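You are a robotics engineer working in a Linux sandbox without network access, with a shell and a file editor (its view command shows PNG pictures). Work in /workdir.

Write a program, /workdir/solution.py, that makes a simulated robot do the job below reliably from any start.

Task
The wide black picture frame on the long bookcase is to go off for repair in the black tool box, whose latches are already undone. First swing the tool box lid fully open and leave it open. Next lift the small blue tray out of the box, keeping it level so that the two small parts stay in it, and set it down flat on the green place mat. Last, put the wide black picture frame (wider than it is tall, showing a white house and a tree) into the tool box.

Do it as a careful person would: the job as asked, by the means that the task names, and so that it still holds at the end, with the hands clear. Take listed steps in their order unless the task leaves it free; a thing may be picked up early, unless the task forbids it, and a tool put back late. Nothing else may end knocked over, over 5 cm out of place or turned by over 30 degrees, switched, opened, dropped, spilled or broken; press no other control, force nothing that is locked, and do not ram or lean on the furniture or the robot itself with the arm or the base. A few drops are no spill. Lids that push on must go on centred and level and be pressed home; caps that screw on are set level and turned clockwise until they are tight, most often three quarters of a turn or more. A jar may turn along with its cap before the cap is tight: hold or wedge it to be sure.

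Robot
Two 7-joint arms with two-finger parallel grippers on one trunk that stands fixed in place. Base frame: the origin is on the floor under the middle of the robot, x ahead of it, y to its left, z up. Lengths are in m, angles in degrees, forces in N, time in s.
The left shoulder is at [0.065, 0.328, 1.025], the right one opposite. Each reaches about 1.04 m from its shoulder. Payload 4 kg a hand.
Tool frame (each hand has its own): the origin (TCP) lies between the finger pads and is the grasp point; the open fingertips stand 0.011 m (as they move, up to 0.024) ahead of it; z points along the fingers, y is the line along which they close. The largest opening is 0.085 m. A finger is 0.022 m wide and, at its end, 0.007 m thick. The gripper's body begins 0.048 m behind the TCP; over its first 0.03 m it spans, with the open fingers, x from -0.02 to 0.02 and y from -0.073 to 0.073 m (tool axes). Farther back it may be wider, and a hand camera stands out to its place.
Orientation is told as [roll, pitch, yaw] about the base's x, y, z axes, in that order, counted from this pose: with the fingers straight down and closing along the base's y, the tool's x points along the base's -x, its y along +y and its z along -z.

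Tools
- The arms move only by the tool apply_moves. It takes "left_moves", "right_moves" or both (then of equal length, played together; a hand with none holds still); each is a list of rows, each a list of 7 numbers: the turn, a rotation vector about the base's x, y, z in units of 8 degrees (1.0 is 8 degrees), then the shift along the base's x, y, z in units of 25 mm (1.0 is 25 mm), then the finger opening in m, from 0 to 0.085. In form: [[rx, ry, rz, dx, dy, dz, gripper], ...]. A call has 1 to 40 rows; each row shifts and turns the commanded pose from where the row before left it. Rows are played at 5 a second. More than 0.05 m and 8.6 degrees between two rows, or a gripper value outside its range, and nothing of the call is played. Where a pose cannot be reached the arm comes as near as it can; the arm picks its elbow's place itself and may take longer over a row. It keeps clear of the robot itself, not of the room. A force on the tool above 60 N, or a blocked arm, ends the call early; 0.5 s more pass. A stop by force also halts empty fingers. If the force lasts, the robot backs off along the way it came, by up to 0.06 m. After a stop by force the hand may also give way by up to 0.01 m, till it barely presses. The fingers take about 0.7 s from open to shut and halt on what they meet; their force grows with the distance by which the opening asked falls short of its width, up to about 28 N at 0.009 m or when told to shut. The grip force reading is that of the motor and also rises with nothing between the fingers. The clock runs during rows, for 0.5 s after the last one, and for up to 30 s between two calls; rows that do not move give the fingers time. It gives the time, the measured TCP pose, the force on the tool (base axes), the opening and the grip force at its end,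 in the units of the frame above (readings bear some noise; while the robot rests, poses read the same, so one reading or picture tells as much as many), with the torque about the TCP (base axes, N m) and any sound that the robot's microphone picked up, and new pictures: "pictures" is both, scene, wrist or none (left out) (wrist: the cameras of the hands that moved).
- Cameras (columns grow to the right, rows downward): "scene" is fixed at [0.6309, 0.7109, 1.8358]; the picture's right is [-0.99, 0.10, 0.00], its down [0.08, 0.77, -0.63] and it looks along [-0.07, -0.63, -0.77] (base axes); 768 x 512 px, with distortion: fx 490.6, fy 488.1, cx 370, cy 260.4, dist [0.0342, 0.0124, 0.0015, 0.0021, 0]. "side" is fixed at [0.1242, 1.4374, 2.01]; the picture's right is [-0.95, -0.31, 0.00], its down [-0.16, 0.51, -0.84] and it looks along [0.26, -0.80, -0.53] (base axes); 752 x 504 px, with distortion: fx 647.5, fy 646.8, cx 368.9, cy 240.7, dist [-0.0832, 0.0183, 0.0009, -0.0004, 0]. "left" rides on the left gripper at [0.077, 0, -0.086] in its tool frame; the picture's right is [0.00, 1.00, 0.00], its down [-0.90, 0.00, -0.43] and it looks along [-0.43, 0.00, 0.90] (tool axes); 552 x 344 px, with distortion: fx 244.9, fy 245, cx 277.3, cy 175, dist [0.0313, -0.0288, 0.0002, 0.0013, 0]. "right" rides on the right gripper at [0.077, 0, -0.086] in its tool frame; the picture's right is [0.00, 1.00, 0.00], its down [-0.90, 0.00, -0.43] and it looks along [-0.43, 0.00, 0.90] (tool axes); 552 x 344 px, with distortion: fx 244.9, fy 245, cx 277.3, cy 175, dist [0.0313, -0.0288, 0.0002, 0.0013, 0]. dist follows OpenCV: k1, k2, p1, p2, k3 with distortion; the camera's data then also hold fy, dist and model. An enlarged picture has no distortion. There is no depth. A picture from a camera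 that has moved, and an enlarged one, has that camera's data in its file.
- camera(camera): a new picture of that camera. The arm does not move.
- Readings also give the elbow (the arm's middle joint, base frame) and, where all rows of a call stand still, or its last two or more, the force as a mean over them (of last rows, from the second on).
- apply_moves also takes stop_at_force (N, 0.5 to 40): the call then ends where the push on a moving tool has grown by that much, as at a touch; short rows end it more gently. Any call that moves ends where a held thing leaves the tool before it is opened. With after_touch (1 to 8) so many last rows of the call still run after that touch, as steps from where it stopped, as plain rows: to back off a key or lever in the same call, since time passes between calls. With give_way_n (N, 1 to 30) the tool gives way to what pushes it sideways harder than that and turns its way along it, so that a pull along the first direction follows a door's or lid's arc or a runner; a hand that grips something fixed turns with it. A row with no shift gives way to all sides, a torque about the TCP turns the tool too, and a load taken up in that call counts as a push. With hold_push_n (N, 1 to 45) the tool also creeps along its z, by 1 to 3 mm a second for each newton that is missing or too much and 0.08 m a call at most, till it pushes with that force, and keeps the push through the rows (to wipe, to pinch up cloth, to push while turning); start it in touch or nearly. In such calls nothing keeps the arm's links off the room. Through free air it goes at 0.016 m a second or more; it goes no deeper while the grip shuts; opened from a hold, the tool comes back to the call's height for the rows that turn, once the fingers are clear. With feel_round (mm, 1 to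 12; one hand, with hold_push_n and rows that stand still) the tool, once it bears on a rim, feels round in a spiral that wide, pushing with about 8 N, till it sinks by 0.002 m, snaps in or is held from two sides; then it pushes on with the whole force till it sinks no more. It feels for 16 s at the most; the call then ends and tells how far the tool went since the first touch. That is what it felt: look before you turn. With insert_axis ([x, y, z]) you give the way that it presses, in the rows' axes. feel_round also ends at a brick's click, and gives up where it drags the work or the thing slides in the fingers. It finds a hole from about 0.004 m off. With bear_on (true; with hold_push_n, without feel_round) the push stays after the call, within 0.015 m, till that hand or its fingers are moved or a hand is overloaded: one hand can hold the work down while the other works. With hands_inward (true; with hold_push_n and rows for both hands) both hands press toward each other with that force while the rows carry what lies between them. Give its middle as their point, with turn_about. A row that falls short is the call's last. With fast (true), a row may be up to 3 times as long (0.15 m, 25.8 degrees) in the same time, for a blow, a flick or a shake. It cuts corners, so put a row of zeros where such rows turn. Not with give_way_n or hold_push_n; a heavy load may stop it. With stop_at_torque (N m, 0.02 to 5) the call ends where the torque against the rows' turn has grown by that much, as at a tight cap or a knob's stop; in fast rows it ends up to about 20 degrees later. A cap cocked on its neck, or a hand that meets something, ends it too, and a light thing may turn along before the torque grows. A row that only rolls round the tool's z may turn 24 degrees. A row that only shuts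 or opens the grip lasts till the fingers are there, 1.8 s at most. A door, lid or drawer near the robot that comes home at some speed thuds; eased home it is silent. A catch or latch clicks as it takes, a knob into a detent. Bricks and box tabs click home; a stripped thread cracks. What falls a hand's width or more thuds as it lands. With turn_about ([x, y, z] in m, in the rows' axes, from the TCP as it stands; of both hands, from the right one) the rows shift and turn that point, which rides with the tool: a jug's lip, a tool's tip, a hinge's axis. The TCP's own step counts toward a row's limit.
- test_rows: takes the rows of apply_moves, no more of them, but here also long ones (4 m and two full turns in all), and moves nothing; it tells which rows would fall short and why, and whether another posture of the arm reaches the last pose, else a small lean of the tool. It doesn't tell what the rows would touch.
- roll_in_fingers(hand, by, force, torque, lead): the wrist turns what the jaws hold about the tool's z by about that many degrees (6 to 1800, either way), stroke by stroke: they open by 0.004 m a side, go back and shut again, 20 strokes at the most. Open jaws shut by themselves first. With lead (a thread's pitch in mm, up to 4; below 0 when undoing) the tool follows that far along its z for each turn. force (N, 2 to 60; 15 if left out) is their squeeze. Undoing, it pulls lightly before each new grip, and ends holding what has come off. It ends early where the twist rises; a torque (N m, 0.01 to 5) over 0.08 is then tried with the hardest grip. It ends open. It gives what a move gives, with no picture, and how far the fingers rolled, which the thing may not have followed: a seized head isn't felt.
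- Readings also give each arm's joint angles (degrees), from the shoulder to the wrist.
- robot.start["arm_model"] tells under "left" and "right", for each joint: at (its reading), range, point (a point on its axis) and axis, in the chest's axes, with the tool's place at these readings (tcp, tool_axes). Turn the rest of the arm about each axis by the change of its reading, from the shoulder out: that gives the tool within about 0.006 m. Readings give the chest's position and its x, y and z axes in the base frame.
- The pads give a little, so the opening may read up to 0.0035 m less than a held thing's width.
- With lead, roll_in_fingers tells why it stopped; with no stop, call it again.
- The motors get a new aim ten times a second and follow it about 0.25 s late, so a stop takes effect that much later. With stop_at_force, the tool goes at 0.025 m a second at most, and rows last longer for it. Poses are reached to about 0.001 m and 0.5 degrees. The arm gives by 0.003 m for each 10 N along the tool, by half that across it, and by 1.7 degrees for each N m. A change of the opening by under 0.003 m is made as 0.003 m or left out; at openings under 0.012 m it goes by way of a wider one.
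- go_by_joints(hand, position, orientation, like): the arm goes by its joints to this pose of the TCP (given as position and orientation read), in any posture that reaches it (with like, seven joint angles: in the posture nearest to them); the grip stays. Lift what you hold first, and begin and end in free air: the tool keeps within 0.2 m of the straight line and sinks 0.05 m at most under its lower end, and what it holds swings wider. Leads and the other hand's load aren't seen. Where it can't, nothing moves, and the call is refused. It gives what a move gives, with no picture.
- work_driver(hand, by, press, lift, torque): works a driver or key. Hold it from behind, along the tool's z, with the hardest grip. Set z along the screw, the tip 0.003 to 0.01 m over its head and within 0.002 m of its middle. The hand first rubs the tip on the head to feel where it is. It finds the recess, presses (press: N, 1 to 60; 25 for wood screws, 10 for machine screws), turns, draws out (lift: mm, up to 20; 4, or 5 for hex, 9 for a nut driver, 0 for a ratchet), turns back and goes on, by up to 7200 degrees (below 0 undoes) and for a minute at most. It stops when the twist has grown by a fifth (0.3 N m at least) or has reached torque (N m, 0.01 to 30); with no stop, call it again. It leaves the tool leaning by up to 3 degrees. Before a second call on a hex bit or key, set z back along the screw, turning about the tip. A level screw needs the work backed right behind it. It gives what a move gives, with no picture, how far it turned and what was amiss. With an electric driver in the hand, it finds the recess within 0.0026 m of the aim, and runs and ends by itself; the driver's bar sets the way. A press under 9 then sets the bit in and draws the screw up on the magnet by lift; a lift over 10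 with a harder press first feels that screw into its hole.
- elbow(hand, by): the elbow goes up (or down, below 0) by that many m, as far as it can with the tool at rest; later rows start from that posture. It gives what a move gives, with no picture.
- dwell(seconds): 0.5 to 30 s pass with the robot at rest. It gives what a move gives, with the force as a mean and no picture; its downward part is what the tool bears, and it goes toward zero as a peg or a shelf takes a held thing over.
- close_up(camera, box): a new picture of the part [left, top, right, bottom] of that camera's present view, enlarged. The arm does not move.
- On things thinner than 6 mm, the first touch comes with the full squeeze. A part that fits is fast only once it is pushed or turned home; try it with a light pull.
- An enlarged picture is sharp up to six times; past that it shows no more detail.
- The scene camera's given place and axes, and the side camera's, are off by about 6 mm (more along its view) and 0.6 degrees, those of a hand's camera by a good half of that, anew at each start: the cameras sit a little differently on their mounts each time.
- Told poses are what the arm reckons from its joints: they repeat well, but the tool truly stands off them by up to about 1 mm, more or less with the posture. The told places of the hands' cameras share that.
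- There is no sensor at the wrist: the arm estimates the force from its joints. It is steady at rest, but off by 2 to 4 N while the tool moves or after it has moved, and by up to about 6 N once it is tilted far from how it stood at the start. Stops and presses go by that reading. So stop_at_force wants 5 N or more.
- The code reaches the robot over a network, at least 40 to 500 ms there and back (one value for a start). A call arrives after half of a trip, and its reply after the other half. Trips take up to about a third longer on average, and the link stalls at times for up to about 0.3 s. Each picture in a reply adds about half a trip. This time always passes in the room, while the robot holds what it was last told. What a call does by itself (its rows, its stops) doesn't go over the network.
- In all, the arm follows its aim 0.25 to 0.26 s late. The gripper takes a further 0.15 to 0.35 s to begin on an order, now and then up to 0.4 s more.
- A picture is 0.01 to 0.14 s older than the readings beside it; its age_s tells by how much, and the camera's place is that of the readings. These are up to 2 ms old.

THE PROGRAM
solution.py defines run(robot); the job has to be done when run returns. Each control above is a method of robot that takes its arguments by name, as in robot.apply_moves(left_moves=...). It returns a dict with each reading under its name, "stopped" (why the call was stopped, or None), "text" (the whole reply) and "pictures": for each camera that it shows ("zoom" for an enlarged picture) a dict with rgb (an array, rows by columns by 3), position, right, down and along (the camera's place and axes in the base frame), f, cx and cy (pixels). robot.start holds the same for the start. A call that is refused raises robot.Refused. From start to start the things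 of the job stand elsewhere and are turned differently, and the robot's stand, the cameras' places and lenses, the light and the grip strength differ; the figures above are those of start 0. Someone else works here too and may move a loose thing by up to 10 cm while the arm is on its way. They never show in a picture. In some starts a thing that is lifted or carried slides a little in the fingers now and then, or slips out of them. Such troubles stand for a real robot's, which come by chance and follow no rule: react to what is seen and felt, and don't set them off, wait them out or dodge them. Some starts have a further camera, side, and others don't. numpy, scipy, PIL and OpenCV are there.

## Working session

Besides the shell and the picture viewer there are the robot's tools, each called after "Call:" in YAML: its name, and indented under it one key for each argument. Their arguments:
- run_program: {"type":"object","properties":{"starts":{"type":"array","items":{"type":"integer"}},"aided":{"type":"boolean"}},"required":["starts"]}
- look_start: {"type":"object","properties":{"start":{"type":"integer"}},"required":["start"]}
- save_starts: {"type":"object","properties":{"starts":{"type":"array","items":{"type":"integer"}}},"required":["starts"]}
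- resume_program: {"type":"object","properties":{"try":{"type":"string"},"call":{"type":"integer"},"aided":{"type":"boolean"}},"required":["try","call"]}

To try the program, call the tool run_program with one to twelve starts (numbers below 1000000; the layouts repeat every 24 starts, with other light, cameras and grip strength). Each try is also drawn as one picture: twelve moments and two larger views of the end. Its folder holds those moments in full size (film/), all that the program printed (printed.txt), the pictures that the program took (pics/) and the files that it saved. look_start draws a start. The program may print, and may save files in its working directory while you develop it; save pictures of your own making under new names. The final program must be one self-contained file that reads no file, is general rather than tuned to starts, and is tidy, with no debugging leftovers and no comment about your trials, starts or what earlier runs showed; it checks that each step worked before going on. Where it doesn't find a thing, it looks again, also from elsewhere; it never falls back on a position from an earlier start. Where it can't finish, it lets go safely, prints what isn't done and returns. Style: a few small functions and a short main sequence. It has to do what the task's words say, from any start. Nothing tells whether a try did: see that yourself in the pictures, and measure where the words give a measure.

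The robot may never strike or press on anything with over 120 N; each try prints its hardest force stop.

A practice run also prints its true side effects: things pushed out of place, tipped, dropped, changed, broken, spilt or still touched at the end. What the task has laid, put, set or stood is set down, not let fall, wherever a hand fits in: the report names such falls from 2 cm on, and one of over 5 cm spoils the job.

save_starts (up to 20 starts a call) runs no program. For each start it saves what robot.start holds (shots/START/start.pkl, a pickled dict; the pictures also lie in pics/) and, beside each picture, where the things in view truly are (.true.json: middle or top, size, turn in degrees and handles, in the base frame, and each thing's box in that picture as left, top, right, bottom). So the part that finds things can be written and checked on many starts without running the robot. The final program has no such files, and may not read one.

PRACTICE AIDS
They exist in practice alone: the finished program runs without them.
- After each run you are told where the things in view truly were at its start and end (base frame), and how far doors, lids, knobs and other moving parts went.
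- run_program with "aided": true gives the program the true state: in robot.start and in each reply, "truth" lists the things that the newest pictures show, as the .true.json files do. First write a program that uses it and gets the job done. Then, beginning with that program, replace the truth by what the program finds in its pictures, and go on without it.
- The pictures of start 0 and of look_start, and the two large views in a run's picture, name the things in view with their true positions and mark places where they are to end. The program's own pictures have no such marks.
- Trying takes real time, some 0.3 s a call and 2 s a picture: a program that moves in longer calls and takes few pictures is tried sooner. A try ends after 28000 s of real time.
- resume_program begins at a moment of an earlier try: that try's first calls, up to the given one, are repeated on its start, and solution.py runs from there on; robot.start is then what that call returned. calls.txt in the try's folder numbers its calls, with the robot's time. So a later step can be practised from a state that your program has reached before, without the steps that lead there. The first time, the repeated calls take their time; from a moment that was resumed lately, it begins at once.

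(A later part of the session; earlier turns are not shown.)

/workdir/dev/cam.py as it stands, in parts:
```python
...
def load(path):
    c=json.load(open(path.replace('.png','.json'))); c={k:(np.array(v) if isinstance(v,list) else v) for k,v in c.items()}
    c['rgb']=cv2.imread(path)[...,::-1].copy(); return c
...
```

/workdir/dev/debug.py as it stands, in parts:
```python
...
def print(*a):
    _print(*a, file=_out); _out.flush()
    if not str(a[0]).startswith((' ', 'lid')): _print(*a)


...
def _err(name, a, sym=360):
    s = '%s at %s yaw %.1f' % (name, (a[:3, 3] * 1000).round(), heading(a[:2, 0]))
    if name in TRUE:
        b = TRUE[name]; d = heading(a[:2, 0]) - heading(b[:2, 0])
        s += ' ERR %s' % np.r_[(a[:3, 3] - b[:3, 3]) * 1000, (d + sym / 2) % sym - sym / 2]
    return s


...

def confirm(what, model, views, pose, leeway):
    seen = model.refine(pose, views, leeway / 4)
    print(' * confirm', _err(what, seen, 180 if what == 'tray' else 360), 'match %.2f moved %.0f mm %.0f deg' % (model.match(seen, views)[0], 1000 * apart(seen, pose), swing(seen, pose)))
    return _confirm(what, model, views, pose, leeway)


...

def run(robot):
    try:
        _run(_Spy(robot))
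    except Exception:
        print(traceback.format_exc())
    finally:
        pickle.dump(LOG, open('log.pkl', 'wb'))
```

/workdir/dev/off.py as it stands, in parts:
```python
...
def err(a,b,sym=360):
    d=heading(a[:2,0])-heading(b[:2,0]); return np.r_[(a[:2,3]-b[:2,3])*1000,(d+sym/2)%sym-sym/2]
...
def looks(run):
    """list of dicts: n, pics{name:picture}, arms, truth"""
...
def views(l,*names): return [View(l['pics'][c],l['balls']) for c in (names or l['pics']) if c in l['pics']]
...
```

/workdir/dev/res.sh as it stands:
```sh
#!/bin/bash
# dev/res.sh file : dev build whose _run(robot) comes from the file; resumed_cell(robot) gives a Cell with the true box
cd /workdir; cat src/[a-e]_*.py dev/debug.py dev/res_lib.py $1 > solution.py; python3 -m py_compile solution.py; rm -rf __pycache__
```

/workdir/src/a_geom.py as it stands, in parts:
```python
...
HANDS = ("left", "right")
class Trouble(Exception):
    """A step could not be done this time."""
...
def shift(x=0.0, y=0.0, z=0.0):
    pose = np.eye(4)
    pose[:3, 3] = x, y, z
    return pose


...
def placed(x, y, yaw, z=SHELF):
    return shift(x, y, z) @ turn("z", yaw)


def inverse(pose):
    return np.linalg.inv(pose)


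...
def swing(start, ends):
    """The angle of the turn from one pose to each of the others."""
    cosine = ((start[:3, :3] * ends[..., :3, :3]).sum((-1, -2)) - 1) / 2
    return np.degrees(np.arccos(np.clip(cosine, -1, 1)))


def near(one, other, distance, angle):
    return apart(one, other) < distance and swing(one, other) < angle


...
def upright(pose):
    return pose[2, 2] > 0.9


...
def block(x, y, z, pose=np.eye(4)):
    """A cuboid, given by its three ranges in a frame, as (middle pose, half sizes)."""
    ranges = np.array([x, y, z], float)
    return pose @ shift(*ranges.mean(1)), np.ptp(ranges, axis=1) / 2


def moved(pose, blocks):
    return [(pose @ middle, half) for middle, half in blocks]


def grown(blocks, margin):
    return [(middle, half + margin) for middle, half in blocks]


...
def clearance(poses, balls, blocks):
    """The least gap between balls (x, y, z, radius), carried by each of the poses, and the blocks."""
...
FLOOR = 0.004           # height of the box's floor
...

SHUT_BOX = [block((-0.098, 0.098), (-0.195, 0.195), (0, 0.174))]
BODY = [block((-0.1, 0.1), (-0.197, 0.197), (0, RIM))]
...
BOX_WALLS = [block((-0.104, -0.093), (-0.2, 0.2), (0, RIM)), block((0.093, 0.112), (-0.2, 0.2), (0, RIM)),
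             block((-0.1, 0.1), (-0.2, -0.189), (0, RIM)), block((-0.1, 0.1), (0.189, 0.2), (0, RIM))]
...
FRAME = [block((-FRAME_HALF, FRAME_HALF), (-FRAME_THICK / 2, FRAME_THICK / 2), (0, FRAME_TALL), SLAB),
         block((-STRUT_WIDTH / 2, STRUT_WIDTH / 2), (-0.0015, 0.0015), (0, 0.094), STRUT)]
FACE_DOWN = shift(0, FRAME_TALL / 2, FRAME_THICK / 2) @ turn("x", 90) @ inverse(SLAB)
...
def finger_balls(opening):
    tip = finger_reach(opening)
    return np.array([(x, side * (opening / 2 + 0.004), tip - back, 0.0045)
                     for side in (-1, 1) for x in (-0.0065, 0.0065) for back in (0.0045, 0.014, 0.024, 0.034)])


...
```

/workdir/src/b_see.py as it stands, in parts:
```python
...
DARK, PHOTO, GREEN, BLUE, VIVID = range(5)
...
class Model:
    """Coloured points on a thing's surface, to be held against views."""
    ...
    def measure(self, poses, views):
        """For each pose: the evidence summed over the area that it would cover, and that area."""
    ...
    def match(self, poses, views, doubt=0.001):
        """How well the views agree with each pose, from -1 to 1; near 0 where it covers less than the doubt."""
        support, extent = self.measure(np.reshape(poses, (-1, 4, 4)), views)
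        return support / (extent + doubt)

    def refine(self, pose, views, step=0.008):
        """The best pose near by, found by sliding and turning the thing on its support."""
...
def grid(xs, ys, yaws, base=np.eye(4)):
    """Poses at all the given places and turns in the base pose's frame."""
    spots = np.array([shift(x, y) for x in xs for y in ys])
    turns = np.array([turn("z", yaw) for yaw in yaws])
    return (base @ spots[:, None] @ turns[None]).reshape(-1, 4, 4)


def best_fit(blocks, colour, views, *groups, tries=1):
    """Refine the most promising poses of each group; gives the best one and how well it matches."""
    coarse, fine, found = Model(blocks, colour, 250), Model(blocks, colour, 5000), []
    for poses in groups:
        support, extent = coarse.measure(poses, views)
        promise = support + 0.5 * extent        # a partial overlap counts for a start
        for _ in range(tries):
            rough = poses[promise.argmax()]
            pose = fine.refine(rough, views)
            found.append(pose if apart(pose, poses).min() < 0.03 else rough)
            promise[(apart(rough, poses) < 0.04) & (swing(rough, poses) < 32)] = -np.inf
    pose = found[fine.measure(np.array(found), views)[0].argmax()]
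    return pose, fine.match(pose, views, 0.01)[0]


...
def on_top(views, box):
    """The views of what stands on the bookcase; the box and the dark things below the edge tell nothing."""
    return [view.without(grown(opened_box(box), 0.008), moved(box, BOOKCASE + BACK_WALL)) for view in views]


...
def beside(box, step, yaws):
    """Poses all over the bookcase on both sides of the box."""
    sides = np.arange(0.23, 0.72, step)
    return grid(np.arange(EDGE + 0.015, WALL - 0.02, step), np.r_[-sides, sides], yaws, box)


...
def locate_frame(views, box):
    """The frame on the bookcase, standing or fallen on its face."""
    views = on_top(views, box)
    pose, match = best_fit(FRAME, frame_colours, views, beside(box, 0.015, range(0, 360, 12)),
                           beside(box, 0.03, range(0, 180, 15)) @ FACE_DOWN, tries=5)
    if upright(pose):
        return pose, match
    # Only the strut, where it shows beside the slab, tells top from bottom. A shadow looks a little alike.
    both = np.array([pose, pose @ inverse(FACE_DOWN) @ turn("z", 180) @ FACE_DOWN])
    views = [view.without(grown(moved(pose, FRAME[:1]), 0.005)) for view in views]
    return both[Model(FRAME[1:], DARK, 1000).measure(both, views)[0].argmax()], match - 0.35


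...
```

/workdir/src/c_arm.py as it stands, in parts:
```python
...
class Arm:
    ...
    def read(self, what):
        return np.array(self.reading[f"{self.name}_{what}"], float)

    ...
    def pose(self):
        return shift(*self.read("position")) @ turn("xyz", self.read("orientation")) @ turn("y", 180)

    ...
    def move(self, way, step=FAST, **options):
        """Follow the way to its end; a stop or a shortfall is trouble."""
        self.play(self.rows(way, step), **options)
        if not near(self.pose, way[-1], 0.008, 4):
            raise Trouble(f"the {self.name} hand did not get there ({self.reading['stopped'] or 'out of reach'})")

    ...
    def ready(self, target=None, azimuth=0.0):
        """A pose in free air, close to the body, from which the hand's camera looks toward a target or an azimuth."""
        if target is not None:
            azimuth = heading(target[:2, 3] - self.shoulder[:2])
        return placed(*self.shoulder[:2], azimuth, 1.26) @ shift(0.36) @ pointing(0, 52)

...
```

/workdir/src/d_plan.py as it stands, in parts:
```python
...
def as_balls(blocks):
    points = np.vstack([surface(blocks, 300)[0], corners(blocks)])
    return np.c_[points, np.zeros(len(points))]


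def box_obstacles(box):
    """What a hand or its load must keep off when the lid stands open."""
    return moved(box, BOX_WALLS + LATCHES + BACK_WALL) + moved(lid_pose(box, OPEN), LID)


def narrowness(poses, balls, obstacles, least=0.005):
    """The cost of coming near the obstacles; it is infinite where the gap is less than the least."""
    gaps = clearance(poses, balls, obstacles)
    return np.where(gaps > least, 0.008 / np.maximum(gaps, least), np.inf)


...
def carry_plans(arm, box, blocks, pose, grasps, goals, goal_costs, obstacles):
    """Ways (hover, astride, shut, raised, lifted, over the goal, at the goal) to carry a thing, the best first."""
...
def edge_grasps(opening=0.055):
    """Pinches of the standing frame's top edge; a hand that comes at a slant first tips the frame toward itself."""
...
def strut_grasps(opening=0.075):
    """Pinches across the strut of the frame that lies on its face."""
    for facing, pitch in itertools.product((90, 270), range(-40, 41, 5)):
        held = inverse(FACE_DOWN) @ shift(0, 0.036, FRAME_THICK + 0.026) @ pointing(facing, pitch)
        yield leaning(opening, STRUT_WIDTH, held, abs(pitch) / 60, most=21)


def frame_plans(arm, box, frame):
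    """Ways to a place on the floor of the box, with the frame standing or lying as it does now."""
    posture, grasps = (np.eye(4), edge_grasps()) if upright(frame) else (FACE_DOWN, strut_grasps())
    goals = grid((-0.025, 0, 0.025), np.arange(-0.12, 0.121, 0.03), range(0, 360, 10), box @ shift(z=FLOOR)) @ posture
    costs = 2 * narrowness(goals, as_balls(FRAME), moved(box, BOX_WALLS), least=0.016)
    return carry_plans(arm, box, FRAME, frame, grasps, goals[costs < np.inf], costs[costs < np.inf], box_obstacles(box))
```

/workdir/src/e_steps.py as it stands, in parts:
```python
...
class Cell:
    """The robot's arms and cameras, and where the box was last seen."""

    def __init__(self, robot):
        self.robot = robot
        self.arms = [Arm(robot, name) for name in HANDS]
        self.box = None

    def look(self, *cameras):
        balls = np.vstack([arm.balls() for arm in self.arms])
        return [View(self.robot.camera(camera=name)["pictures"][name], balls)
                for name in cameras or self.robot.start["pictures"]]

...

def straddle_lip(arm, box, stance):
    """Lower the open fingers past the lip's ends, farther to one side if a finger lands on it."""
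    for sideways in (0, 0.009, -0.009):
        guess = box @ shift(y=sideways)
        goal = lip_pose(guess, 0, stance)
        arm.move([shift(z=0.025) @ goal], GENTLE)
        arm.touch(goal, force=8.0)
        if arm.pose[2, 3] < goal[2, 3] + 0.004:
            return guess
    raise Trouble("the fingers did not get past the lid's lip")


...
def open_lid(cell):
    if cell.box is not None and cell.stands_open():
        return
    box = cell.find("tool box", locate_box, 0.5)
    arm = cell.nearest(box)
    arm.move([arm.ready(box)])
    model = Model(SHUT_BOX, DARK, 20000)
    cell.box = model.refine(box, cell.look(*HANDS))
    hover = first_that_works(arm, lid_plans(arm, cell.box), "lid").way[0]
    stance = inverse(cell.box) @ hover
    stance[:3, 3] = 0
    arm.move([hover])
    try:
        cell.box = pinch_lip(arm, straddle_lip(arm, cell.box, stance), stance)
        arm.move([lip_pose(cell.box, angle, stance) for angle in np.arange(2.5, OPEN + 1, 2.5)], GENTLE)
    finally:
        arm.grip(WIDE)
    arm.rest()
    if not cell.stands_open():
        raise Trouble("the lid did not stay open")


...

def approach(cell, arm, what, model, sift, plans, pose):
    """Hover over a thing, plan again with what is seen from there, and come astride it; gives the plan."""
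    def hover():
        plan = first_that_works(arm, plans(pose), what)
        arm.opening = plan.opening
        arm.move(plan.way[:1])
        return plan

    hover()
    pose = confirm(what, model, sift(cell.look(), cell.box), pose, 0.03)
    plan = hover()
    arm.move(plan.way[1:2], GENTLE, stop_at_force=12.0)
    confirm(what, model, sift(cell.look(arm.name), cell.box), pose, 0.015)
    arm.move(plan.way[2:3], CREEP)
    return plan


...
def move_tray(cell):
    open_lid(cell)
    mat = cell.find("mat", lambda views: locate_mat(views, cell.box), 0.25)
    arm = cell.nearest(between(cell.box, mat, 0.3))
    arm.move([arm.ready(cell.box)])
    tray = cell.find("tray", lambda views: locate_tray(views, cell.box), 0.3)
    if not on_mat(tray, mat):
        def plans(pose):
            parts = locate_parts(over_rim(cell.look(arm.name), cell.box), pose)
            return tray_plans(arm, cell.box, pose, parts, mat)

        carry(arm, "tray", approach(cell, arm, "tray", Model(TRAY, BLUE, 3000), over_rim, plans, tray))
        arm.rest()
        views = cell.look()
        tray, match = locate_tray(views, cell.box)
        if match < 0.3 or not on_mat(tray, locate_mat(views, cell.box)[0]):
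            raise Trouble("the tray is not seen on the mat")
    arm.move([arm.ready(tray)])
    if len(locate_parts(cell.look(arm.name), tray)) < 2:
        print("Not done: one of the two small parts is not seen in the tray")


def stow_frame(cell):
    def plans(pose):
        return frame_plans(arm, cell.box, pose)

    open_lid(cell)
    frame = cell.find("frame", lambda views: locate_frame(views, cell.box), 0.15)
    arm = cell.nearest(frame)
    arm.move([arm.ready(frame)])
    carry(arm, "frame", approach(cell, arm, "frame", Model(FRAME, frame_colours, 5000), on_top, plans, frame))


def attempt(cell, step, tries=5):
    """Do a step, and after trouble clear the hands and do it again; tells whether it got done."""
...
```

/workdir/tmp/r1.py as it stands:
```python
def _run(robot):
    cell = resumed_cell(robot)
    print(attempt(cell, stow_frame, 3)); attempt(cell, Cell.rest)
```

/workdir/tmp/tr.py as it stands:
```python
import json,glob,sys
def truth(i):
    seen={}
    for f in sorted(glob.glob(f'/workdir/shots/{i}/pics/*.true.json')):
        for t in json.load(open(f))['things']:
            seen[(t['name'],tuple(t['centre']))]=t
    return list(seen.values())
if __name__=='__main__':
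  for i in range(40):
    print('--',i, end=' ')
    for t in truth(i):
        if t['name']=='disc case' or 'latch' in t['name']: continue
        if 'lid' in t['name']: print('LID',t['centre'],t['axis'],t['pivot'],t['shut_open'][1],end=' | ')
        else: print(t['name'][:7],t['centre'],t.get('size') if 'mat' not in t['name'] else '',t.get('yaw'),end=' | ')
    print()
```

Call:
resume_program:
  try: "runs/012_start9"
  call: 79
  aided: true

```text
start 9: the program ran to its end; ended at 186 s after 24 calls; force stops 0; side effects: cap part tipped; picture: runs/019_start9/film.png
truly, at the start (base frame, m): tool box lid middle [0.627, 0.06, 1.095], turned to -0.0 degrees (shut 0.0, open 100.0); cork place mat middle [0.63, 0.39, 0.931], turned -90.0 degrees; picture frame middle [0.738, -0.389, 1.002], turned 94.0 degrees; tool box left latch middle [0.497, 0.172, 1.02], turned to 90.0 degrees (shut 0.0, open 90.0); tool box right latch middle [0.497, -0.052, 1.02], turned to 90.0 degrees (shut 0.0, open 90.0); disc case middle [0.578, 0.341, 0.812], turned -90.0 degrees; disc case middle [0.577, 0.377, 0.812], turned -90.0 degrees; disc case middle [0.579, 0.305, 0.812], turned -90.0 degrees; disc case middle [0.582, 0.317, 0.812], turned -90.0 degrees; disc case middle [0.583, 0.353, 0.812], turned -90.0 degrees; disc case middle [0.581, 0.293, 0.812], turned -90.0 degrees; disc case middle [0.586, 0.329, 0.812], turned -90.0 degrees; disc case middle [0.585, 0.365, 0.812], turned -90.0 degrees; disc case middle [0.579, 0.269, 0.812], turned -90.0 degrees; disc case middle [0.58, 0.401, 0.812], turned -90.0 degrees; disc case middle [0.585, 0.389, 0.812], turned -90.0 degrees
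truly, at the end (base frame, m): tool box lid middle [0.8, 0.076, 1.153], turned to 100.0 degrees (shut 0.0, open 100.0); label dish middle [0.632, 0.106, 0.944], turned -48.0 degrees; cork place mat middle [0.63, 0.39, 0.931], turned -90.0 degrees; picture frame middle [0.738, -0.389, 1.002], turned 94.0 degrees; gig box top [0.635, 0.064, 0.934], turned -86.0 degrees; picture frame middle [0.625, 0.599, 0.99], turned -104.0 degrees; disc case middle [0.58, 0.401, 0.812], turned -90.0 degrees; disc case middle [0.577, 0.377, 0.812], turned -90.0 degrees; disc case middle [0.578, 0.341, 0.812], turned -90.0 degrees; disc case middle [0.579, 0.305, 0.812], turned -90.0 degrees; disc case middle [0.581, 0.293, 0.812], turned -90.0 degrees; disc case middle [0.579, 0.269, 0.812], turned -90.0 degrees; disc case middle [0.578, 0.257, 0.812], turned -90.0 degrees; disc case middle [0.581, 0.245, 0.812], turned -90.0 degrees; tool box left latch middle [0.494, 0.165, 1.02], turned to 90.0 degrees (shut 0.0, open 90.0); tape box middle [0.624, 0.59, 0.79], turned -83.0 degrees
truly, parts that move: tool box lid turns from 0 (shut) to 100 (open) degrees: -0 at the start, -0 to 100 on the way, 100 at the end; tool box left latch turns from 0 (shut) to 90 (open) degrees: 90 at the start, 90 to 90 on the way, 90 at the end; tool box right latch turns from 0 (shut) to 90 (open) degrees: 90 at the start, 90 to 90 on the way, 90 at the end
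start hand [652. 138. 965.] op 32.0 rel [-6. 67. 21.] tilt 0 [([-1.0, 20.0], 0), ([0.0, -20.0], 0)] 
astride hand [696.  72. 969.] op 24.1 rel [-6. 51. 13.] tilt 0 [([-1.0, 20.0], 0), ([0.0, -20.0], 0)] 
drawn hand [658.  71. 966.] op 24.1 rel [-4. 37. 22.] tilt 0 [([0.0, 20.0], 0), ([1.0, -20.0], 0)] 
shut hand [658.  71. 967.] op 4.1 rel [-4. 47. 23.] tilt 0 [([0.0, 20.0], 0), ([0.0, -20.0], 0)] 
go hand [ 653.   91. 1017.] op 4.1 rel [-5. 47. 27.] tilt 3 [([-0.0, 20.0], 3), ([0.0, -20.0], 3)] 
go hand [ 645.  111. 1067.] op 0.0 rel [-36.  13. 118.] tilt 0 [([7.0, 7.0], 90), ([-19.0, 19.0], 0)] stopped in row 4 (left hand): the held thing left the tool; the commanded pose is now the measured one
go hand [ 644.  115. 1077.] op 0.0 rel [-36.  14. 128.] tilt 0 [([7.0, 7.0], 90), ([-19.0, 19.0], 0)] stopped in row 1 (left hand): the held thing left the tool; the commanded pose is now the measured one
go hand [ 635.  221. 1117.] op 0.0 rel [-20. 112. 175.] tilt 0 [([7.0, 7.0], 90), ([-19.0, 19.0], 0)] 
go hand [ 631.  320. 1117.] op 0.0 rel [-44. 214. 166.] tilt 0 [([7.0, 7.0], 90), ([-19.0, 19.0], 0)] 
go hand [ 631.  402. 1117.] op 0.0 rel [-44. 296. 167.] tilt 0 [([7.0, 7.0], 90), ([-19.0, 19.0], 0)] 
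go no tray
```

Call:
resume_program:
  try: "runs/012_start1"
  call: 48
  aided: true

```text
start 1: the program ran to its end; ended at 129 s after 24 calls; force stops 0; side effects: label dish is still touched; picture: runs/020_start1/film.png
truly, at the start (base frame, m): tool box lid middle [0.677, 0.01, 1.095], turned to -0.0 degrees (shut 0.0, open 100.0); cork place mat middle [0.68, 0.34, 0.931], turned -90.0 degrees; picture frame middle [0.661, -0.322, 1.002], turned 71.0 degrees; tool box left latch middle [0.547, 0.122, 1.02], turned to 90.0 degrees (shut 0.0, open 90.0); tool box right latch middle [0.547, -0.102, 1.02], turned to 90.0 degrees (shut 0.0, open 90.0); picture frame middle [0.675, 0.549, 0.99], turned -104.0 degrees; disc case middle [0.627, 0.327, 0.812], turned -90.0 degrees; disc case middle [0.63, 0.351, 0.812], turned -90.0 degrees; disc case middle [0.628, 0.291, 0.812], turned -90.0 degrees; disc case middle [0.635, 0.339, 0.812], turned -90.0 degrees; disc case middle [0.633, 0.303, 0.812], turned -90.0 degrees; disc case middle [0.635, 0.315, 0.812], turned -90.0 degrees; disc case middle [0.632, 0.267, 0.812], turned -90.0 degrees; disc case middle [0.636, 0.279, 0.812], turned -90.0 degrees; disc case middle [0.629, 0.255, 0.812], turned -90.0 degrees; disc case middle [0.631, 0.243, 0.812], turned -90.0 degrees
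truly, at the end (base frame, m): tool box lid middle [0.829, 0.017, 1.153], turned to 100.0 degrees (shut 0.0, open 100.0); label dish middle [0.665, 0.295, 0.98], turned 0.0 degrees; cork place mat middle [0.68, 0.34, 0.931], turned -90.0 degrees; picture frame middle [0.661, -0.322, 1.002], turned 71.0 degrees; gig box top [0.663, 0.004, 0.934], turned -86.0 degrees; fader cap middle [0.645, 0.295, 0.98], turned 0.0 degrees; fader cap middle [0.685, 0.295, 0.98], turned 0.0 degrees; disc case middle [0.635, 0.339, 0.812], turned -90.0 degrees; disc case middle [0.63, 0.351, 0.812], turned -90.0 degrees; disc case middle [0.627, 0.327, 0.812], turned -90.0 degrees; disc case middle [0.635, 0.315, 0.812], turned -90.0 degrees; disc case middle [0.633, 0.303, 0.812], turned -90.0 degrees; disc case middle [0.628, 0.291, 0.812], turned -90.0 degrees; disc case middle [0.636, 0.279, 0.812], turned -90.0 degrees; picture frame middle [0.675, 0.549, 0.99], turned -104.0 degrees; disc case middle [0.632, 0.267, 0.812], turned -90.0 degrees
truly, parts that move: tool box lid turns from 0 (shut) to 100 (open) degrees: -0 at the start, -0 to 100 on the way, 100 at the end; tool box left latch turns from 0 (shut) to 90 (open) degrees: 90 at the start, 90 to 90 on the way, 90 at the end; tool box right latch turns from 0 (shut) to 90 (open) degrees: 90 at the start, 90 to 90 on the way, 90 at the end
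start hand [683.  74. 965.] op 32.0 rel [-7. 64. 20.] tilt 0 [([0.0, 20.0], 0), ([0.0, -20.0], 0)] 
astride hand [729.  11. 970.] op 24.0 rel [-6. 52. 13.] tilt 0 [([0.0, 20.0], 0), ([0.0, -20.0], 0)] 
drawn hand [690.  11. 966.] op 24.0 rel [-5. 38. 21.] tilt 0 [([1.0, 20.0], 0), ([1.0, -20.0], 0)] 
shut hand [690.  11. 966.] op 4.1 rel [-4. 47. 22.] tilt 0 [([0.0, 20.0], 0), ([0.0, -20.0], 0)] 
go hand [ 687.   33. 1017.] op 4.1 rel [-5. 48. 22.] tilt 1 [([1.0, 20.0], 1), ([0.0, -20.0], 1)] 
go hand [ 676.   49. 1067.] op 4.1 rel [-4. 48. 23.] tilt 1 [([0.0, 21.0], 1), ([0.0, -20.0], 1)] 
go hand [ 672.   72. 1115.] op 4.1 rel [-4. 48. 22.] tilt 1 [([1.0, 20.0], 1), ([1.0, -19.0], 1)] 
go hand [ 668.  162. 1117.] op 4.1 rel [-4. 48. 22.] tilt 1 [([-0.0, 21.0], 1), ([0.0, -20.0], 1)] 
go hand [ 664.  261. 1117.] op 4.1 rel [-5. 49. 26.] tilt 2 [([0.0, 20.0], 2), ([1.0, -20.0], 2)] 
go hand [ 663.  340. 1115.] op 4.1 rel [-5. 47. 26.] tilt 2 [([-0.0, 20.0], 2), ([-0.0, -20.0], 2)] 
go hand [ 664.  342. 1007.] op 4.1 rel [-6. 47. 26.] tilt 2 [([-0.0, 20.0], 2), ([-0.0, -20.0], 2)]
```

```bash
cd /workdir && cat > tmp/j8.py <<'E'
import sys; sys.path.insert(0,'/workdir/dev')
from off import *
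fine=Model(FRAME,frame_colours,5000)
def agree(pose,vs):
    nudges=pose@grid((-.004,-.002,0,.002,.004),(-.004,-.002,0,.002,.004),[0])
    nudges=np.concatenate([shift(z=z)@nudges for z in (-.004,-.002,0,.002,.004)])
    S=E=0; per=[]
    for v in vs:
        s,e=fine.measure(nudges,[v]); k=s.argmax(); S+=s[k]; E+=e[k]; per.append(s[k]/(e[k]+0.004))
    return S/(E+0.01),max(per)
for run in sys.argv[1:]:
  out=[]; done=set()
  for l in looks(run):
    T=l['T']
    if T.get('lid',0)<90 or len(l['pics'])<3: continue
    vs=views(l); box=T['box']
    rest=all(near(a.pose,a.ready(),0.01,3) for a in l['arms'])
    gone=abs((inverse(box)@T['frame'])[1,3])<0.2
    if (inverse(box)@T['tray'])[1,3]>0.2 and rest and gone not in done:
        done.add(gone); vs=on_top(vs,box)
        if gone: f,m=best_fit(FRAME, frame_colours, vs, beside(box, 0.015, range(0, 360, 12)),tries=5)
        else: f=fine.refine(T['frame'],vs); m=fine.match(f,vs,0.01)[0]
        out.append('%s joint %.2f each %.2f best %.2f'%('gone' if gone else 'F',m,*agree(f,vs)))
  print(run[5:],' | '.join(out),flush=True)
E
(timeout 570 python3 tmp/j8.py runs/013_start1[0-6] runs/012* > tmp/j1a.txt &) ; timeout 570 python3 tmp/j8.py runs/013_start{17,18,19,21,7,9} runs/014*; sleep 15; cat tmp/j1a.txt
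```

```text
013_start17 F joint 0.52 each 0.55 best 0.72 | gone joint -0.36 each -0.30 best -0.10
013_start18 F joint 0.38 each 0.45 best 0.48 | gone joint -0.33 each -0.31 best 0.00
013_start19 F joint 0.42 each 0.50 best 0.56 | gone joint -0.45 each -0.40 best 0.00
013_start21 F joint 0.77 each 0.81 best 0.89 | gone joint -0.10 each -0.06 best 0.02
013_start7 F joint 0.68 each 0.70 best 0.77 | gone joint -0.36 each -0.35 best 0.00
013_start9 F joint 0.80 each 0.81 best 0.89
014_start17 F joint 0.52 each 0.55 best 0.72
014_start20 F joint 0.34 each 0.35 best 0.48
014_start22 F joint 0.39 each 0.46 best 0.51
014_start23 F joint 0.12 each 0.27 best 0.40
013_start10 F joint 0.39 each 0.46 best 0.50 | gone joint -0.41 each -0.31 best -0.11
013_start12 F joint 0.81 each 0.84 best 0.90 | gone joint -0.43 each -0.39 best 0.00
013_start13 F joint 0.73 each 0.75 best 0.83 | gone joint -0.36 each -0.33 best 0.00
013_start14 F joint 0.31 each 0.40 best 0.52 | gone joint -0.47 each -0.36 best 0.00
013_start15 F joint 0.44 each 0.51 best 0.66 | gone joint -0.31 each -0.26 best 0.00
013_start16 F joint 0.81 each 0.82 best 0.90 | gone joint -0.44 each -0.37 best 0.00
012_start1 F joint 0.81 each 0.83 best 0.88 | gone joint -0.42 each -0.37 best 0.00
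```

```bash
cd /workdir && cat > tmp/j9.py <<'E'
import sys; sys.path.insert(0,'/workdir/dev')
from off import *
data=[]
for run in sorted(glob.glob('runs/01[1-4]_*')):
    L=looks(run)
    a=[l for l in L if l['T'].get('lid',0)<5]
    if len(a)<2: continue
    data.append((run,L[0]['T']['box'],L[0],a[1]))
pickle.dump(data,open('tmp/boxdata.pkl','wb'))
print([(d[0][5:],list(d[2]['pics']),list(d[3]['pics'])) for d in data][:3],len(data))
E
python3 tmp/j9.py; python3 - <<'E'
import sys; sys.path.insert(0,'/workdir/tmp')
from tr import truth
print([t for t in truth(20) if t['name'].startswith('tool box')])
E
```

```text
[('011_start1', ['scene', 'side', 'left', 'right'], ['left', 'right']), ('011_start2', ['scene', 'side', 'left', 'right'], ['left', 'right']), ('011_start3', ['scene', 'side', 'left', 'right'], ['left', 'right'])] 26
[{'name': 'tool box lid', 'centre': [0.486, -0.472, 1.095], 'handles': [[0.409, -0.395, 1.06]], 'moves': 'turns', 'axis': [0.71, 0.71, 0.0], 'pivot': [0.563, -0.549, 1.053], 'now': -0.0, 'shut_open': [0.0, 100.0], 'box': [237, 187, 338, 282]}, {'name': 'tool box left latch', 'centre': [0.473, -0.301, 1.02], 'handles': [[0.454, -0.281, 1.019]], 'moves': 'turns', 'axis': [-0.71, -0.71, 0.0], 'pivot': [0.489, -0.316, 1.025], 'now': 90.0, 'shut_open': [0.0, 90.0], 'box': [316, 267, 339, 280]}, {'name': 'tool box right latch', 'centre': [0.315, -0.459, 1.02], 'handles': [[0.296, -0.44, 1.019]], 'moves': 'turns', 'axis': [-0.71, -0.71, 0.0], 'pivot': [0.33, -0.474, 1.025], 'now': 90.0, 'shut_open': [0.0, 90.0], 'box': [335, 225, 353, 236]}, {'name': 'tool box', 'centre': [0.486, -0.472, 0.994], 'size': [0.4, 0.224, 0.128], 'yaw': -135.0, 'tilt': 0, 'foot_top_z': [0.93, 1.057], 'box': [239, 222, 343, 315]}]
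```

```bash
cd /workdir && cat > tmp/j10.py <<'E'
import sys; sys.path.insert(0,'/workdir/dev')
from off import *
data=pickle.load(open('tmp/boxdata.pkl','rb'))
V=[(b,views(l0,'scene','side'),views(l0,'left','right'),views(l1)) for _,b,l0,l1 in data]
def test(name,blocks,pick):
    m=Model(blocks,DARK,12000); E=np.array([err(m.refine(b@placed(0.003,-0.003,-0.8,0),pick(f,h0,h1)),b) for b,f,h0,h1 in V])
    print(name,'mean',E.mean(0).round(1),'sd',E.std(0).round(2),'max',abs(E).max(0).round(1),flush=True)
k=int(sys.argv[1])
vs=[('cur',SHUT_BOX),
 ('x100',[block((-0.1,0.1),(-0.2,0.2),(0,0.174))]),
 ('x102',[block((-0.102,0.102),(-0.2,0.2),(0,0.178))]),
 ('two',[block((-0.099,0.099),(-0.197,0.197),(0,0.127)),block((-0.103,0.103),(-0.2,0.2),(0.127,0.178))]),
 ('x104',[block((-0.104,0.104),(-0.203,0.203),(0,0.18))]),
 ('x100z',[block((-0.099,0.099),(-0.197,0.197),(0,0.18))])]
for n,b in vs[k::2]:
    test(n+' h1',b,lambda f,h0,h1:h1); test(n+' h1+f',b,lambda f,h0,h1:h1+f); test(n+' all',b,lambda f,h0,h1:h1+f+h0)
E
(python3 tmp/j10.py 1 > tmp/j10.txt &); python3 tmp/j10.py 0; sleep 10; cat tmp/j10.txt
```

```text
cur h1 mean [ 2.3  0.3 -0.7] sd [3.2 4.4 0.9] max [ 8.  17.   2.8]
cur h1+f mean [ 2.6  0.5 -0.7] sd [2.9 3.3 0.6] max [ 7.  10.5  2.3]
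cur all mean [ 2.7 -0.6 -0.4] sd [3.  3.1 0.8] max [ 9.  10.   2.2]
x102 h1 mean [ 2.1 -2.2 -0.2] sd [3.5 2.6 0.6] max [7.5 8.5 1.8]
x102 h1+f mean [ 2.2 -2.2 -0.2] sd [3.6 2.4 0.7] max [8.  7.  1.8]
x102 all mean [ 1.4 -3.1 -0.3] sd [3.4 2.5 0.8] max [7.5 8.5 1.8]
x104 h1 mean [ 3.3 -4.3 -0.1] sd [4.9 2.7 0.9] max [12.   8.5  2.2]
x104 h1+f mean [ 3.3 -5.   0.2] sd [4.4 2.6 1. ] max [11.   9.5  2.4]
x104 all mean [ 1.9 -5.6 -0.1] sd [4.  2.8 1.1] max [10.  13.5  2.2]
x100 h1 mean [ 3.1 -1.5 -0.1] sd [3.5 3.  0.7] max [9.  8.5 1.9]
x100 h1+f mean [ 3.3 -1.7 -0.1] sd [3.4 2.9 0.7] max [8.  9.5 1.6]
x100 all mean [ 2.9 -2.4 -0.2] sd [3.2 3.  0.8] max [ 8.  10.5  1.9]
two h1 mean [-2.7 -3.2  0.4] sd [3.4 5.9 0.9] max [ 8.5 29.   2.7]
two h1+f mean [-1.6 -3.3  0.1] sd [3.1 4.5 0.8] max [ 7.5 21.   1.8]
two all mean [-2.9 -4.   0.2] sd [2.7 3.1 0.9] max [ 9.  13.   2.2]
x100z h1 mean [-0.3 -0.4 -0.4] sd [3.3 3.3 0.6] max [ 8.  12.   1.8]
x100z h1+f mean [ 0.8 -0.2 -0.3] sd [3.  2.7 0.7] max [6.5 7.5 1.8]
x100z all mean [-0.4 -1.2 -0.2] sd [3.  2.6 0.7] max [6.5 9.  2.1]
```

```bash
cd /workdir && python3 - <<'E'
s=open('tmp/j10.py').read()
a=s.index("vs=[('cur'"); s=s[:a]+'''vs=[('a',[block((-0.1,0.1),(-0.198,0.198),(0,0.179))]),('b',[block((-0.1,0.1),(-0.199,0.199),(0,0.181))]),('c',[block((-0.101,0.101),(-0.198,0.198),(0,0.18))]),('d',[block((-0.099,0.099),(-0.199,0.199),(0,0.178))])]
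for n,b in vs[k::2]:
    test(n+' h1+f',b,lambda f,h0,h1:h1+f)
'''
open('tmp/j10.py','w').write(s)
E
(python3 tmp/j10.py 1 > tmp/j10.txt &); python3 tmp/j10.py 0; sleep 5; cat tmp/j10.txt; cat dev/t_see.py; grep -n "cell box\|* box" runs/014_start2[02]/log.txt; sed -n 9,36p runs/014_start22/log.txt | cut -c1-170
```

```text
a h1+f mean [ 1.2 -0.9 -0.3] sd [3.5 2.8 0.7] max [8.5 8.5 1.8]
c h1+f mean [ 1.7 -0.9 -0.3] sd [3.7 2.7 0.6] max [9.  8.5 1.8]
b h1+f mean [ 0.4 -2.1 -0.1] sd [4.  2.9 0.6] max [10.5  8.5  1.6]
d h1+f mean [ 1.1 -1.6 -0.2] sd [3.2 2.7 0.7] max [8.  8.  1.8]
import sys,pickle,time; sys.path.insert(0,'/workdir/tmp')
exec(open('/workdir/src/a_geom.py').read()+open('/workdir/src/b_see.py').read())
from tr import truth
np.set_printoptions(suppress=True,precision=1,linewidth=200)
def true_poses(things):
    o={}
    for t in things:
        if t['name']=='tool box lid':
            a=heading(t['axis'])-90; o['box']=placed(t['pivot'][0],t['pivot'][1],a)@shift(-0.106); o['lid']=t['now']
        if t['name']=='cork place mat': o['mat']=placed(*t['centre'][:2],t['yaw']+90)
        if t['name']=='label dish': o['tray']=placed(*t['centre'][:2],t['yaw']+90,t['foot_top_z'][0])
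        if t['name']=='picture frame' and abs(t['size'][0]-0.172)<.002: o['frame']=placed(*t['centre'][:2],t['yaw'],t['foot_top_z'][0])
    return o
def err(a,b,sym=360):
    d=heading(a[:2,0])-heading(b[:2,0]); return np.r_[(a[:2,3]-b[:2,3])*1000,(d+sym/2)%sym-sym/2]
if __name__=='__main__':
  for i in map(int,sys.argv[1:]):
    s=pickle.load(open(f'/workdir/shots/{i}/start.pkl','rb')); T=true_poses(truth(i))
    v=[View(s['pictures'][c]) for c in ['scene']]
    t=time.time(); box,m=locate_box(v); t1=time.time(); mat,mm=locate_mat(v,box); fr,fm=locate_frame(v,box,0)
    print(i,'box',err(box,T['box']),round(m,2),'mat',err(mat,T['mat'],180),round(mm,2),'frame',err(fr,T['frame']),round(fm,2),round(t1-t,1),round(time.time()-t1,1))
runs/014_start20/log.txt:6: * box at [ 490. -473.  930.] yaw -44.5 ERR [1.5 1.  0.  0.5] match 0.93 3.5s
runs/014_start20/log.txt:9: * cell box at [ 488. -472.  930.] yaw -45.3 ERR [-0.   2.   0.  -0.2]
runs/014_start20/log.txt:28: * cell box at [ 487. -472.  930.] yaw -45.3 ERR [-3.1  1.7  0.   0.2]
runs/014_start22/log.txt:6: * box at [679.  60. 930.] yaw -1.2 ERR [-0.5  0.   0.  -1.2] match 0.92 3.0s
runs/014_start22/log.txt:9: * cell box at [679.  65. 930.] yaw -1.5 ERR [-0.5  4.5  0.  -1.5]
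runs/014_start22/log.txt:25: * cell box at [683.  62. 930.] yaw -1.5 ERR [-1.1 -0.4  0.  -1.5]
 * cell box at [679.  65. 930.] yaw -1.5 ERR [-0.5  4.5  0.  -1.5]
  #13 l t29 n7 p[ 525.8   69.5 1090. ] o[156  90 -25] F[ 0.2  2.2 -2.4] op85.2 q[ -88  -40 -126  133  -48  -54   -7]   
  #14 l t31 n3 p[ 554.8   67.5 1090.5] o[  23   90 -158] F[-1.2  3.2  0.2] op85.2 q[ -92  -41 -126  129  -45  -52   -7]   
  #15 l t34 n13 p[ 554.4   67.2 1065.6] o[-69  90 109] F[ 1.4  3.5 -2. ] op85.2 q[ -94  -45 -128  130  -44  -54  -13] {'stop_at_force': 8.0}  
  #16 l t35 n3 p[ 554.3   67.  1065.8] o[-69  90 109] F[ 1.4  3.4 -2.2] op85.2 q[ -94  -45 -128  130  -44  -54  -13]   
  #17 l t36 n1 p[ 555.7   67.9 1065.8] o[-71  90 108] F[ 0.2  3.  -1.4] op85.2 q[ -94  -45 -128  130  -44  -54  -13]   
  #18 l t37 n3 p[ 554.2   64.  1065.8] o[-56  90 122] F[-2.1  1.1 -0.9] op70.0 q[ -94  -45 -128  130  -43  -54  -13]   
  #19 l t40 n3 p[ 554.2   64.2 1065.8] o[-46  90 132] F[-0.1  5.2 -0.9] op85.2 q[ -94  -45 -128  130  -44  -54  -13]   
  #20 l t40 n1 p[ 551.7   67.9 1065. ] o[-49  90 130] F[-0.3  4.9 -0.9] op85.2 q[ -93  -45 -128  130  -45  -54  -12]   
  #21 l t42 n3 p[ 550.8   65.1 1064.8] o[-39  90 140] F[-2.5  2.6 -1.2] op70.0 q[ -93  -45 -128  131  -45  -54  -13]   
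  #22 l t44 n3 p[ 552.6   67.3 1064.7] o[-40  90 139] F[-0.9  3.1 -0.6] op85.2 q[ -93  -45 -128  130  -45  -54  -12]   
  #23 l t45 n1 p[ 546.1   65.2 1065.4] o[-132   90   47] F[-2.2  3.8 -1. ] op85.2 q[ -92  -46 -128  131  -46  -54  -12]   
  #24 l t47 n3 p[ 546.1   65.8 1065.5] o[177  90  -4] F[-1.6  4.3  0.4] op60.4 q[ -92  -46 -128  131  -46  -54  -13]   
  #25 l t49 n3 p[ 547.    65.7 1065.4] o[176  90  -6] F[-0.8  3.8 -0.7] op85.2 q[ -92  -46 -128  131  -46  -54  -13]   
  #26 l t50 n1 p[ 558.2   64.8 1065.4] o[175  90  -7] F[-0.7  3.2 -1.8] op85.2 q[ -94  -46 -128  130  -44  -53  -13]   
  #27 l t51 n3 p[ 557.6   63.9 1065.3] o[ -7  90 171] F[-1.5  1.2 -0.1] op70.0 q[ -94  -45 -128  130  -44  -54  -13]   
 * cell box at [683.  62. 930.] yaw -1.5 ERR [-1.1 -0.4  0.  -1.5]
  #28 l t60 n40 p[ 822.5   62.2 1271.9] o[   7   90 -174] F[ 0.1  7.1 -1. ] op70.0 q[-124  -42 -126   76  -40  -11    6]   
  #29 l t62 n3 p[ 822.9   61.8 1271.8] o[-164   90   15] F[-0.5  3.7  0. ] op85.2 q[-125  -41 -127   76  -39  -12    6]   
  #30 l t64 n6 p[ 766.6   60.9 1271.9] o[-168   90   11] F[ 1.6  3.8 -0.5] op85.2 q[-115  -37 -122   86  -39  -16    7]   
  #31 l t67 n10 p[ 401.8  199.8 1259.7] o[  0  52 159] F[-1.1  0.8 -1. ] op85.2 q[-28 -30 -18 107 -38  57  37]   
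  #32 l t68 n1 p[ 401.9  199.9 1260. ] o[  0  52 159] F[-1.2  1.  -0.8] op85.2 q[-28 -30 -18 107 -38  58  37]   
  #33 l t70 n0 p[ 424.8  328.4 1259.9] o[   0   52 -180] F[ 0.5  1.4 -0.6] op85.2 q[  0 -27   0 108   0  47   0]   
  #34 look [('tool box ', [0.85, 0.06, 1.153], 100.0), ('label dis', [0.685, 0.062, 0.944], 0), ('picture f', [0.76, -0.38, 1.002], 0)]
 * lid 106.0 100.0
 * lid 106.0 100.0
 * mat at [675. 396. 930.] yaw 0.5 ERR [-4.9  6.1  0.   0.5] match 0.80 1.4s
  #46 l t78 n4 p[ 395.8  185.  1259.8] o[ -1  52 156] F[-0.4  1.1 -0.3] op85.2 q[ 13 -27  -4 108  -8  47   8]   
```

```bash
cd /workdir && python3 - <<'E'
def sub(p,a,b):
    s=open(p).read(); assert s.count(a)==1,(p,a,s.count(a)); open(p,'w').write(s.replace(a,b))
sub('src/a_geom.py',"SHUT_BOX = [block((-0.098, 0.098), (-0.195, 0.195), (0, 0.174))]","SHUT_BOX = [block((-0.099, 0.099), (-0.197, 0.197), (0, 0.18))]")
sub('src/b_see.py',"""    return pose, fine.match(pose, views, 0.01)[0]
""","""    # The cameras disagree by a few pixels, which blurs thin outlines; so the best single view counts half.
    alone = max(fine.match(fine.refine(pose, [view], 0.002), [view], 0.004)[0] for view in views)
    return pose, (fine.match(pose, views, 0.01)[0] + alone) / 2
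""")
sub('src/b_see.py',"match - 0.35","match - 0.45")
s=open('src/d_plan.py').read()
s=s[:s.index("def frame_plans")]+'''def frame_plans(arm, box, frame):
    """Ways to the floor of the box, the frame standing or lying as it does now; failing those, to a handier place."""
    posture, grasps = (np.eye(4), list(edge_grasps())) if upright(frame) else (FACE_DOWN, list(strut_grasps()))
    inside = grid((-0.025, 0, 0.025), np.arange(-0.12, 0.121, 0.03), range(0, 360, 10), box @ shift(z=FLOOR)) @ posture
    costs = 2 * narrowness(inside, as_balls(FRAME), moved(box, BOX_WALLS), least=0.016)
    handy = box @ placed(-0.02, 0.38 * np.sign((inverse(box) @ frame)[1, 3]), 0 if upright(frame) else -90, 0)
    outside = grid([0], [0], range(0, 360, 30), handy) @ posture
    for goals, goal_costs in ((inside[costs < np.inf], costs[costs < np.inf]),
                              (outside, swing(handy @ posture, outside) / 40)):
        yield from itertools.islice(carry_plans(arm, box, FRAME, frame, grasps, goals, goal_costs, box_obstacles(box)), 25)
'''
open('src/d_plan.py','w').write(s)
sub('src/e_steps.py',"cell.box = model.refine(box, cell.look(*HANDS))","cell.box = model.refine(box, cell.look())")
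sub('src/e_steps.py',"""    arm.move([hover])
    try:""","""    arm.move([hover])
    confirm("tool box", model, cell.look(), cell.box, 0.03)
    try:""")
s=open('src/e_steps.py').read()
a=s.index("def confirm("); b=s.index("def approach(")
conf=s[a:b]; s=s[:a]+s[b:]; s=s.replace("def straddle_lip(",conf+"def straddle_lip(")
s=s.replace("""        print("Not done: one of the two small parts is not seen in the tray")""","""        cell.undone.append("keep both small parts in the tray")""")
s=s.replace("""        self.box = None
""","""        self.box = None
        self.undone = []
""")
s=s.replace('''"""The robot's arms and cameras, and where the box was last seen."""''','''"""The robot's arms and cameras, where the box was last seen, and what could not be done."""''')
s=s.replace("locate_frame(views, cell.box), 0.15)","locate_frame(views, cell.box), 0.1)")
s=s.replace("""on_top, plans, frame))
""","""on_top, plans, frame))
    if clearance(arm.pose, finger_balls(0), grown(moved(cell.box, BODY), 0.05)) > 0:
        raise Trouble("the frame could only be brought nearer")
""")
s=s[:s.index("def run(")]+'''def run(robot):
    cell = Cell(robot)
    steps = {"open the lid": open_lid, "set the tray on the mat": move_tray, "put the frame in the box": stow_frame}
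    for number, step in enumerate(steps.values()):
        if not attempt(cell, step):
            cell.undone += list(steps)[number:]
            break
    if not attempt(cell, Cell.rest):
        cell.undone.append("clear the hands")
    print("Not done: " + "; ".join(cell.undone) if cell.undone else "Done.")
'''
open('src/e_steps.py','w').write(s)
sub('dev/debug.py',"_err(what, seen,","_err(what.split()[-1], seen,")
E
dev/res.sh tmp/r1.py
```

```text
(no output)
```

Call:
resume_program:
  try: "runs/013_start9"
  call: 111
  aided: true

```text
start 9: the program ran to its end; ended at 299 s after 42 calls; force stops 0; side effects: none; picture: runs/021_start9/film.png
truly, at the start (base frame, m): tool box lid middle [0.627, 0.06, 1.095], turned to -0.0 degrees (shut 0.0, open 100.0); cork place mat middle [0.63, 0.39, 0.931], turned -90.0 degrees; picture frame middle [0.738, -0.389, 1.002], turned 94.0 degrees; tool box left latch middle [0.497, 0.172, 1.02], turned to 90.0 degrees (shut 0.0, open 90.0); tool box right latch middle [0.497, -0.052, 1.02], turned to 90.0 degrees (shut 0.0, open 90.0); disc case middle [0.578, 0.341, 0.812], turned -90.0 degrees; disc case middle [0.577, 0.377, 0.812], turned -90.0 degrees; disc case middle [0.579, 0.305, 0.812], turned -90.0 degrees; disc case middle [0.582, 0.317, 0.812], turned -90.0 degrees; disc case middle [0.583, 0.353, 0.812], turned -90.0 degrees; disc case middle [0.581, 0.293, 0.812], turned -90.0 degrees; disc case middle [0.586, 0.329, 0.812], turned -90.0 degrees; disc case middle [0.585, 0.365, 0.812], turned -90.0 degrees; disc case middle [0.579, 0.269, 0.812], turned -90.0 degrees; disc case middle [0.58, 0.401, 0.812], turned -90.0 degrees; disc case middle [0.585, 0.389, 0.812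], turned -90.0 degrees
truly, at the end (base frame, m): tool box lid middle [0.799, 0.057, 1.153], turned to 100.0 degrees (shut 0.0, open 100.0); label dish middle [0.629, 0.387, 0.943], turned 1.0 degrees; cork place mat middle [0.63, 0.39, 0.931], turned -90.0 degrees; picture frame middle [0.629, 0.0, 0.95], turned 90.0 degrees; gig box top [0.633, 0.059, 0.934], turned -91.0 degrees; tool box left latch middle [0.501, 0.172, 1.02], turned to 90.0 degrees (shut 0.0, open 90.0); fader cap middle [0.609, 0.387, 0.943], turned 1.0 degrees; tool box right latch middle [0.499, -0.052, 1.02], turned to 90.0 degrees (shut 0.0, open 90.0); fader cap middle [0.649, 0.388, 0.943], turned 2.0 degrees; picture frame middle [0.625, 0.599, 0.99], turned -104.0 degrees
truly, parts that move: tool box lid turns from 0 (shut) to 100 (open) degrees: -0 at the start, -0 to 100 on the way, 100 at the end; tool box left latch turns from 0 (shut) to 90 (open) degrees: 90 at the start, 90 to 90 on the way, 90 at the end; tool box right latch turns from 0 (shut) to 90 (open) degrees: 90 at the start, 90 to 90 on the way, 90 at the end
True
```

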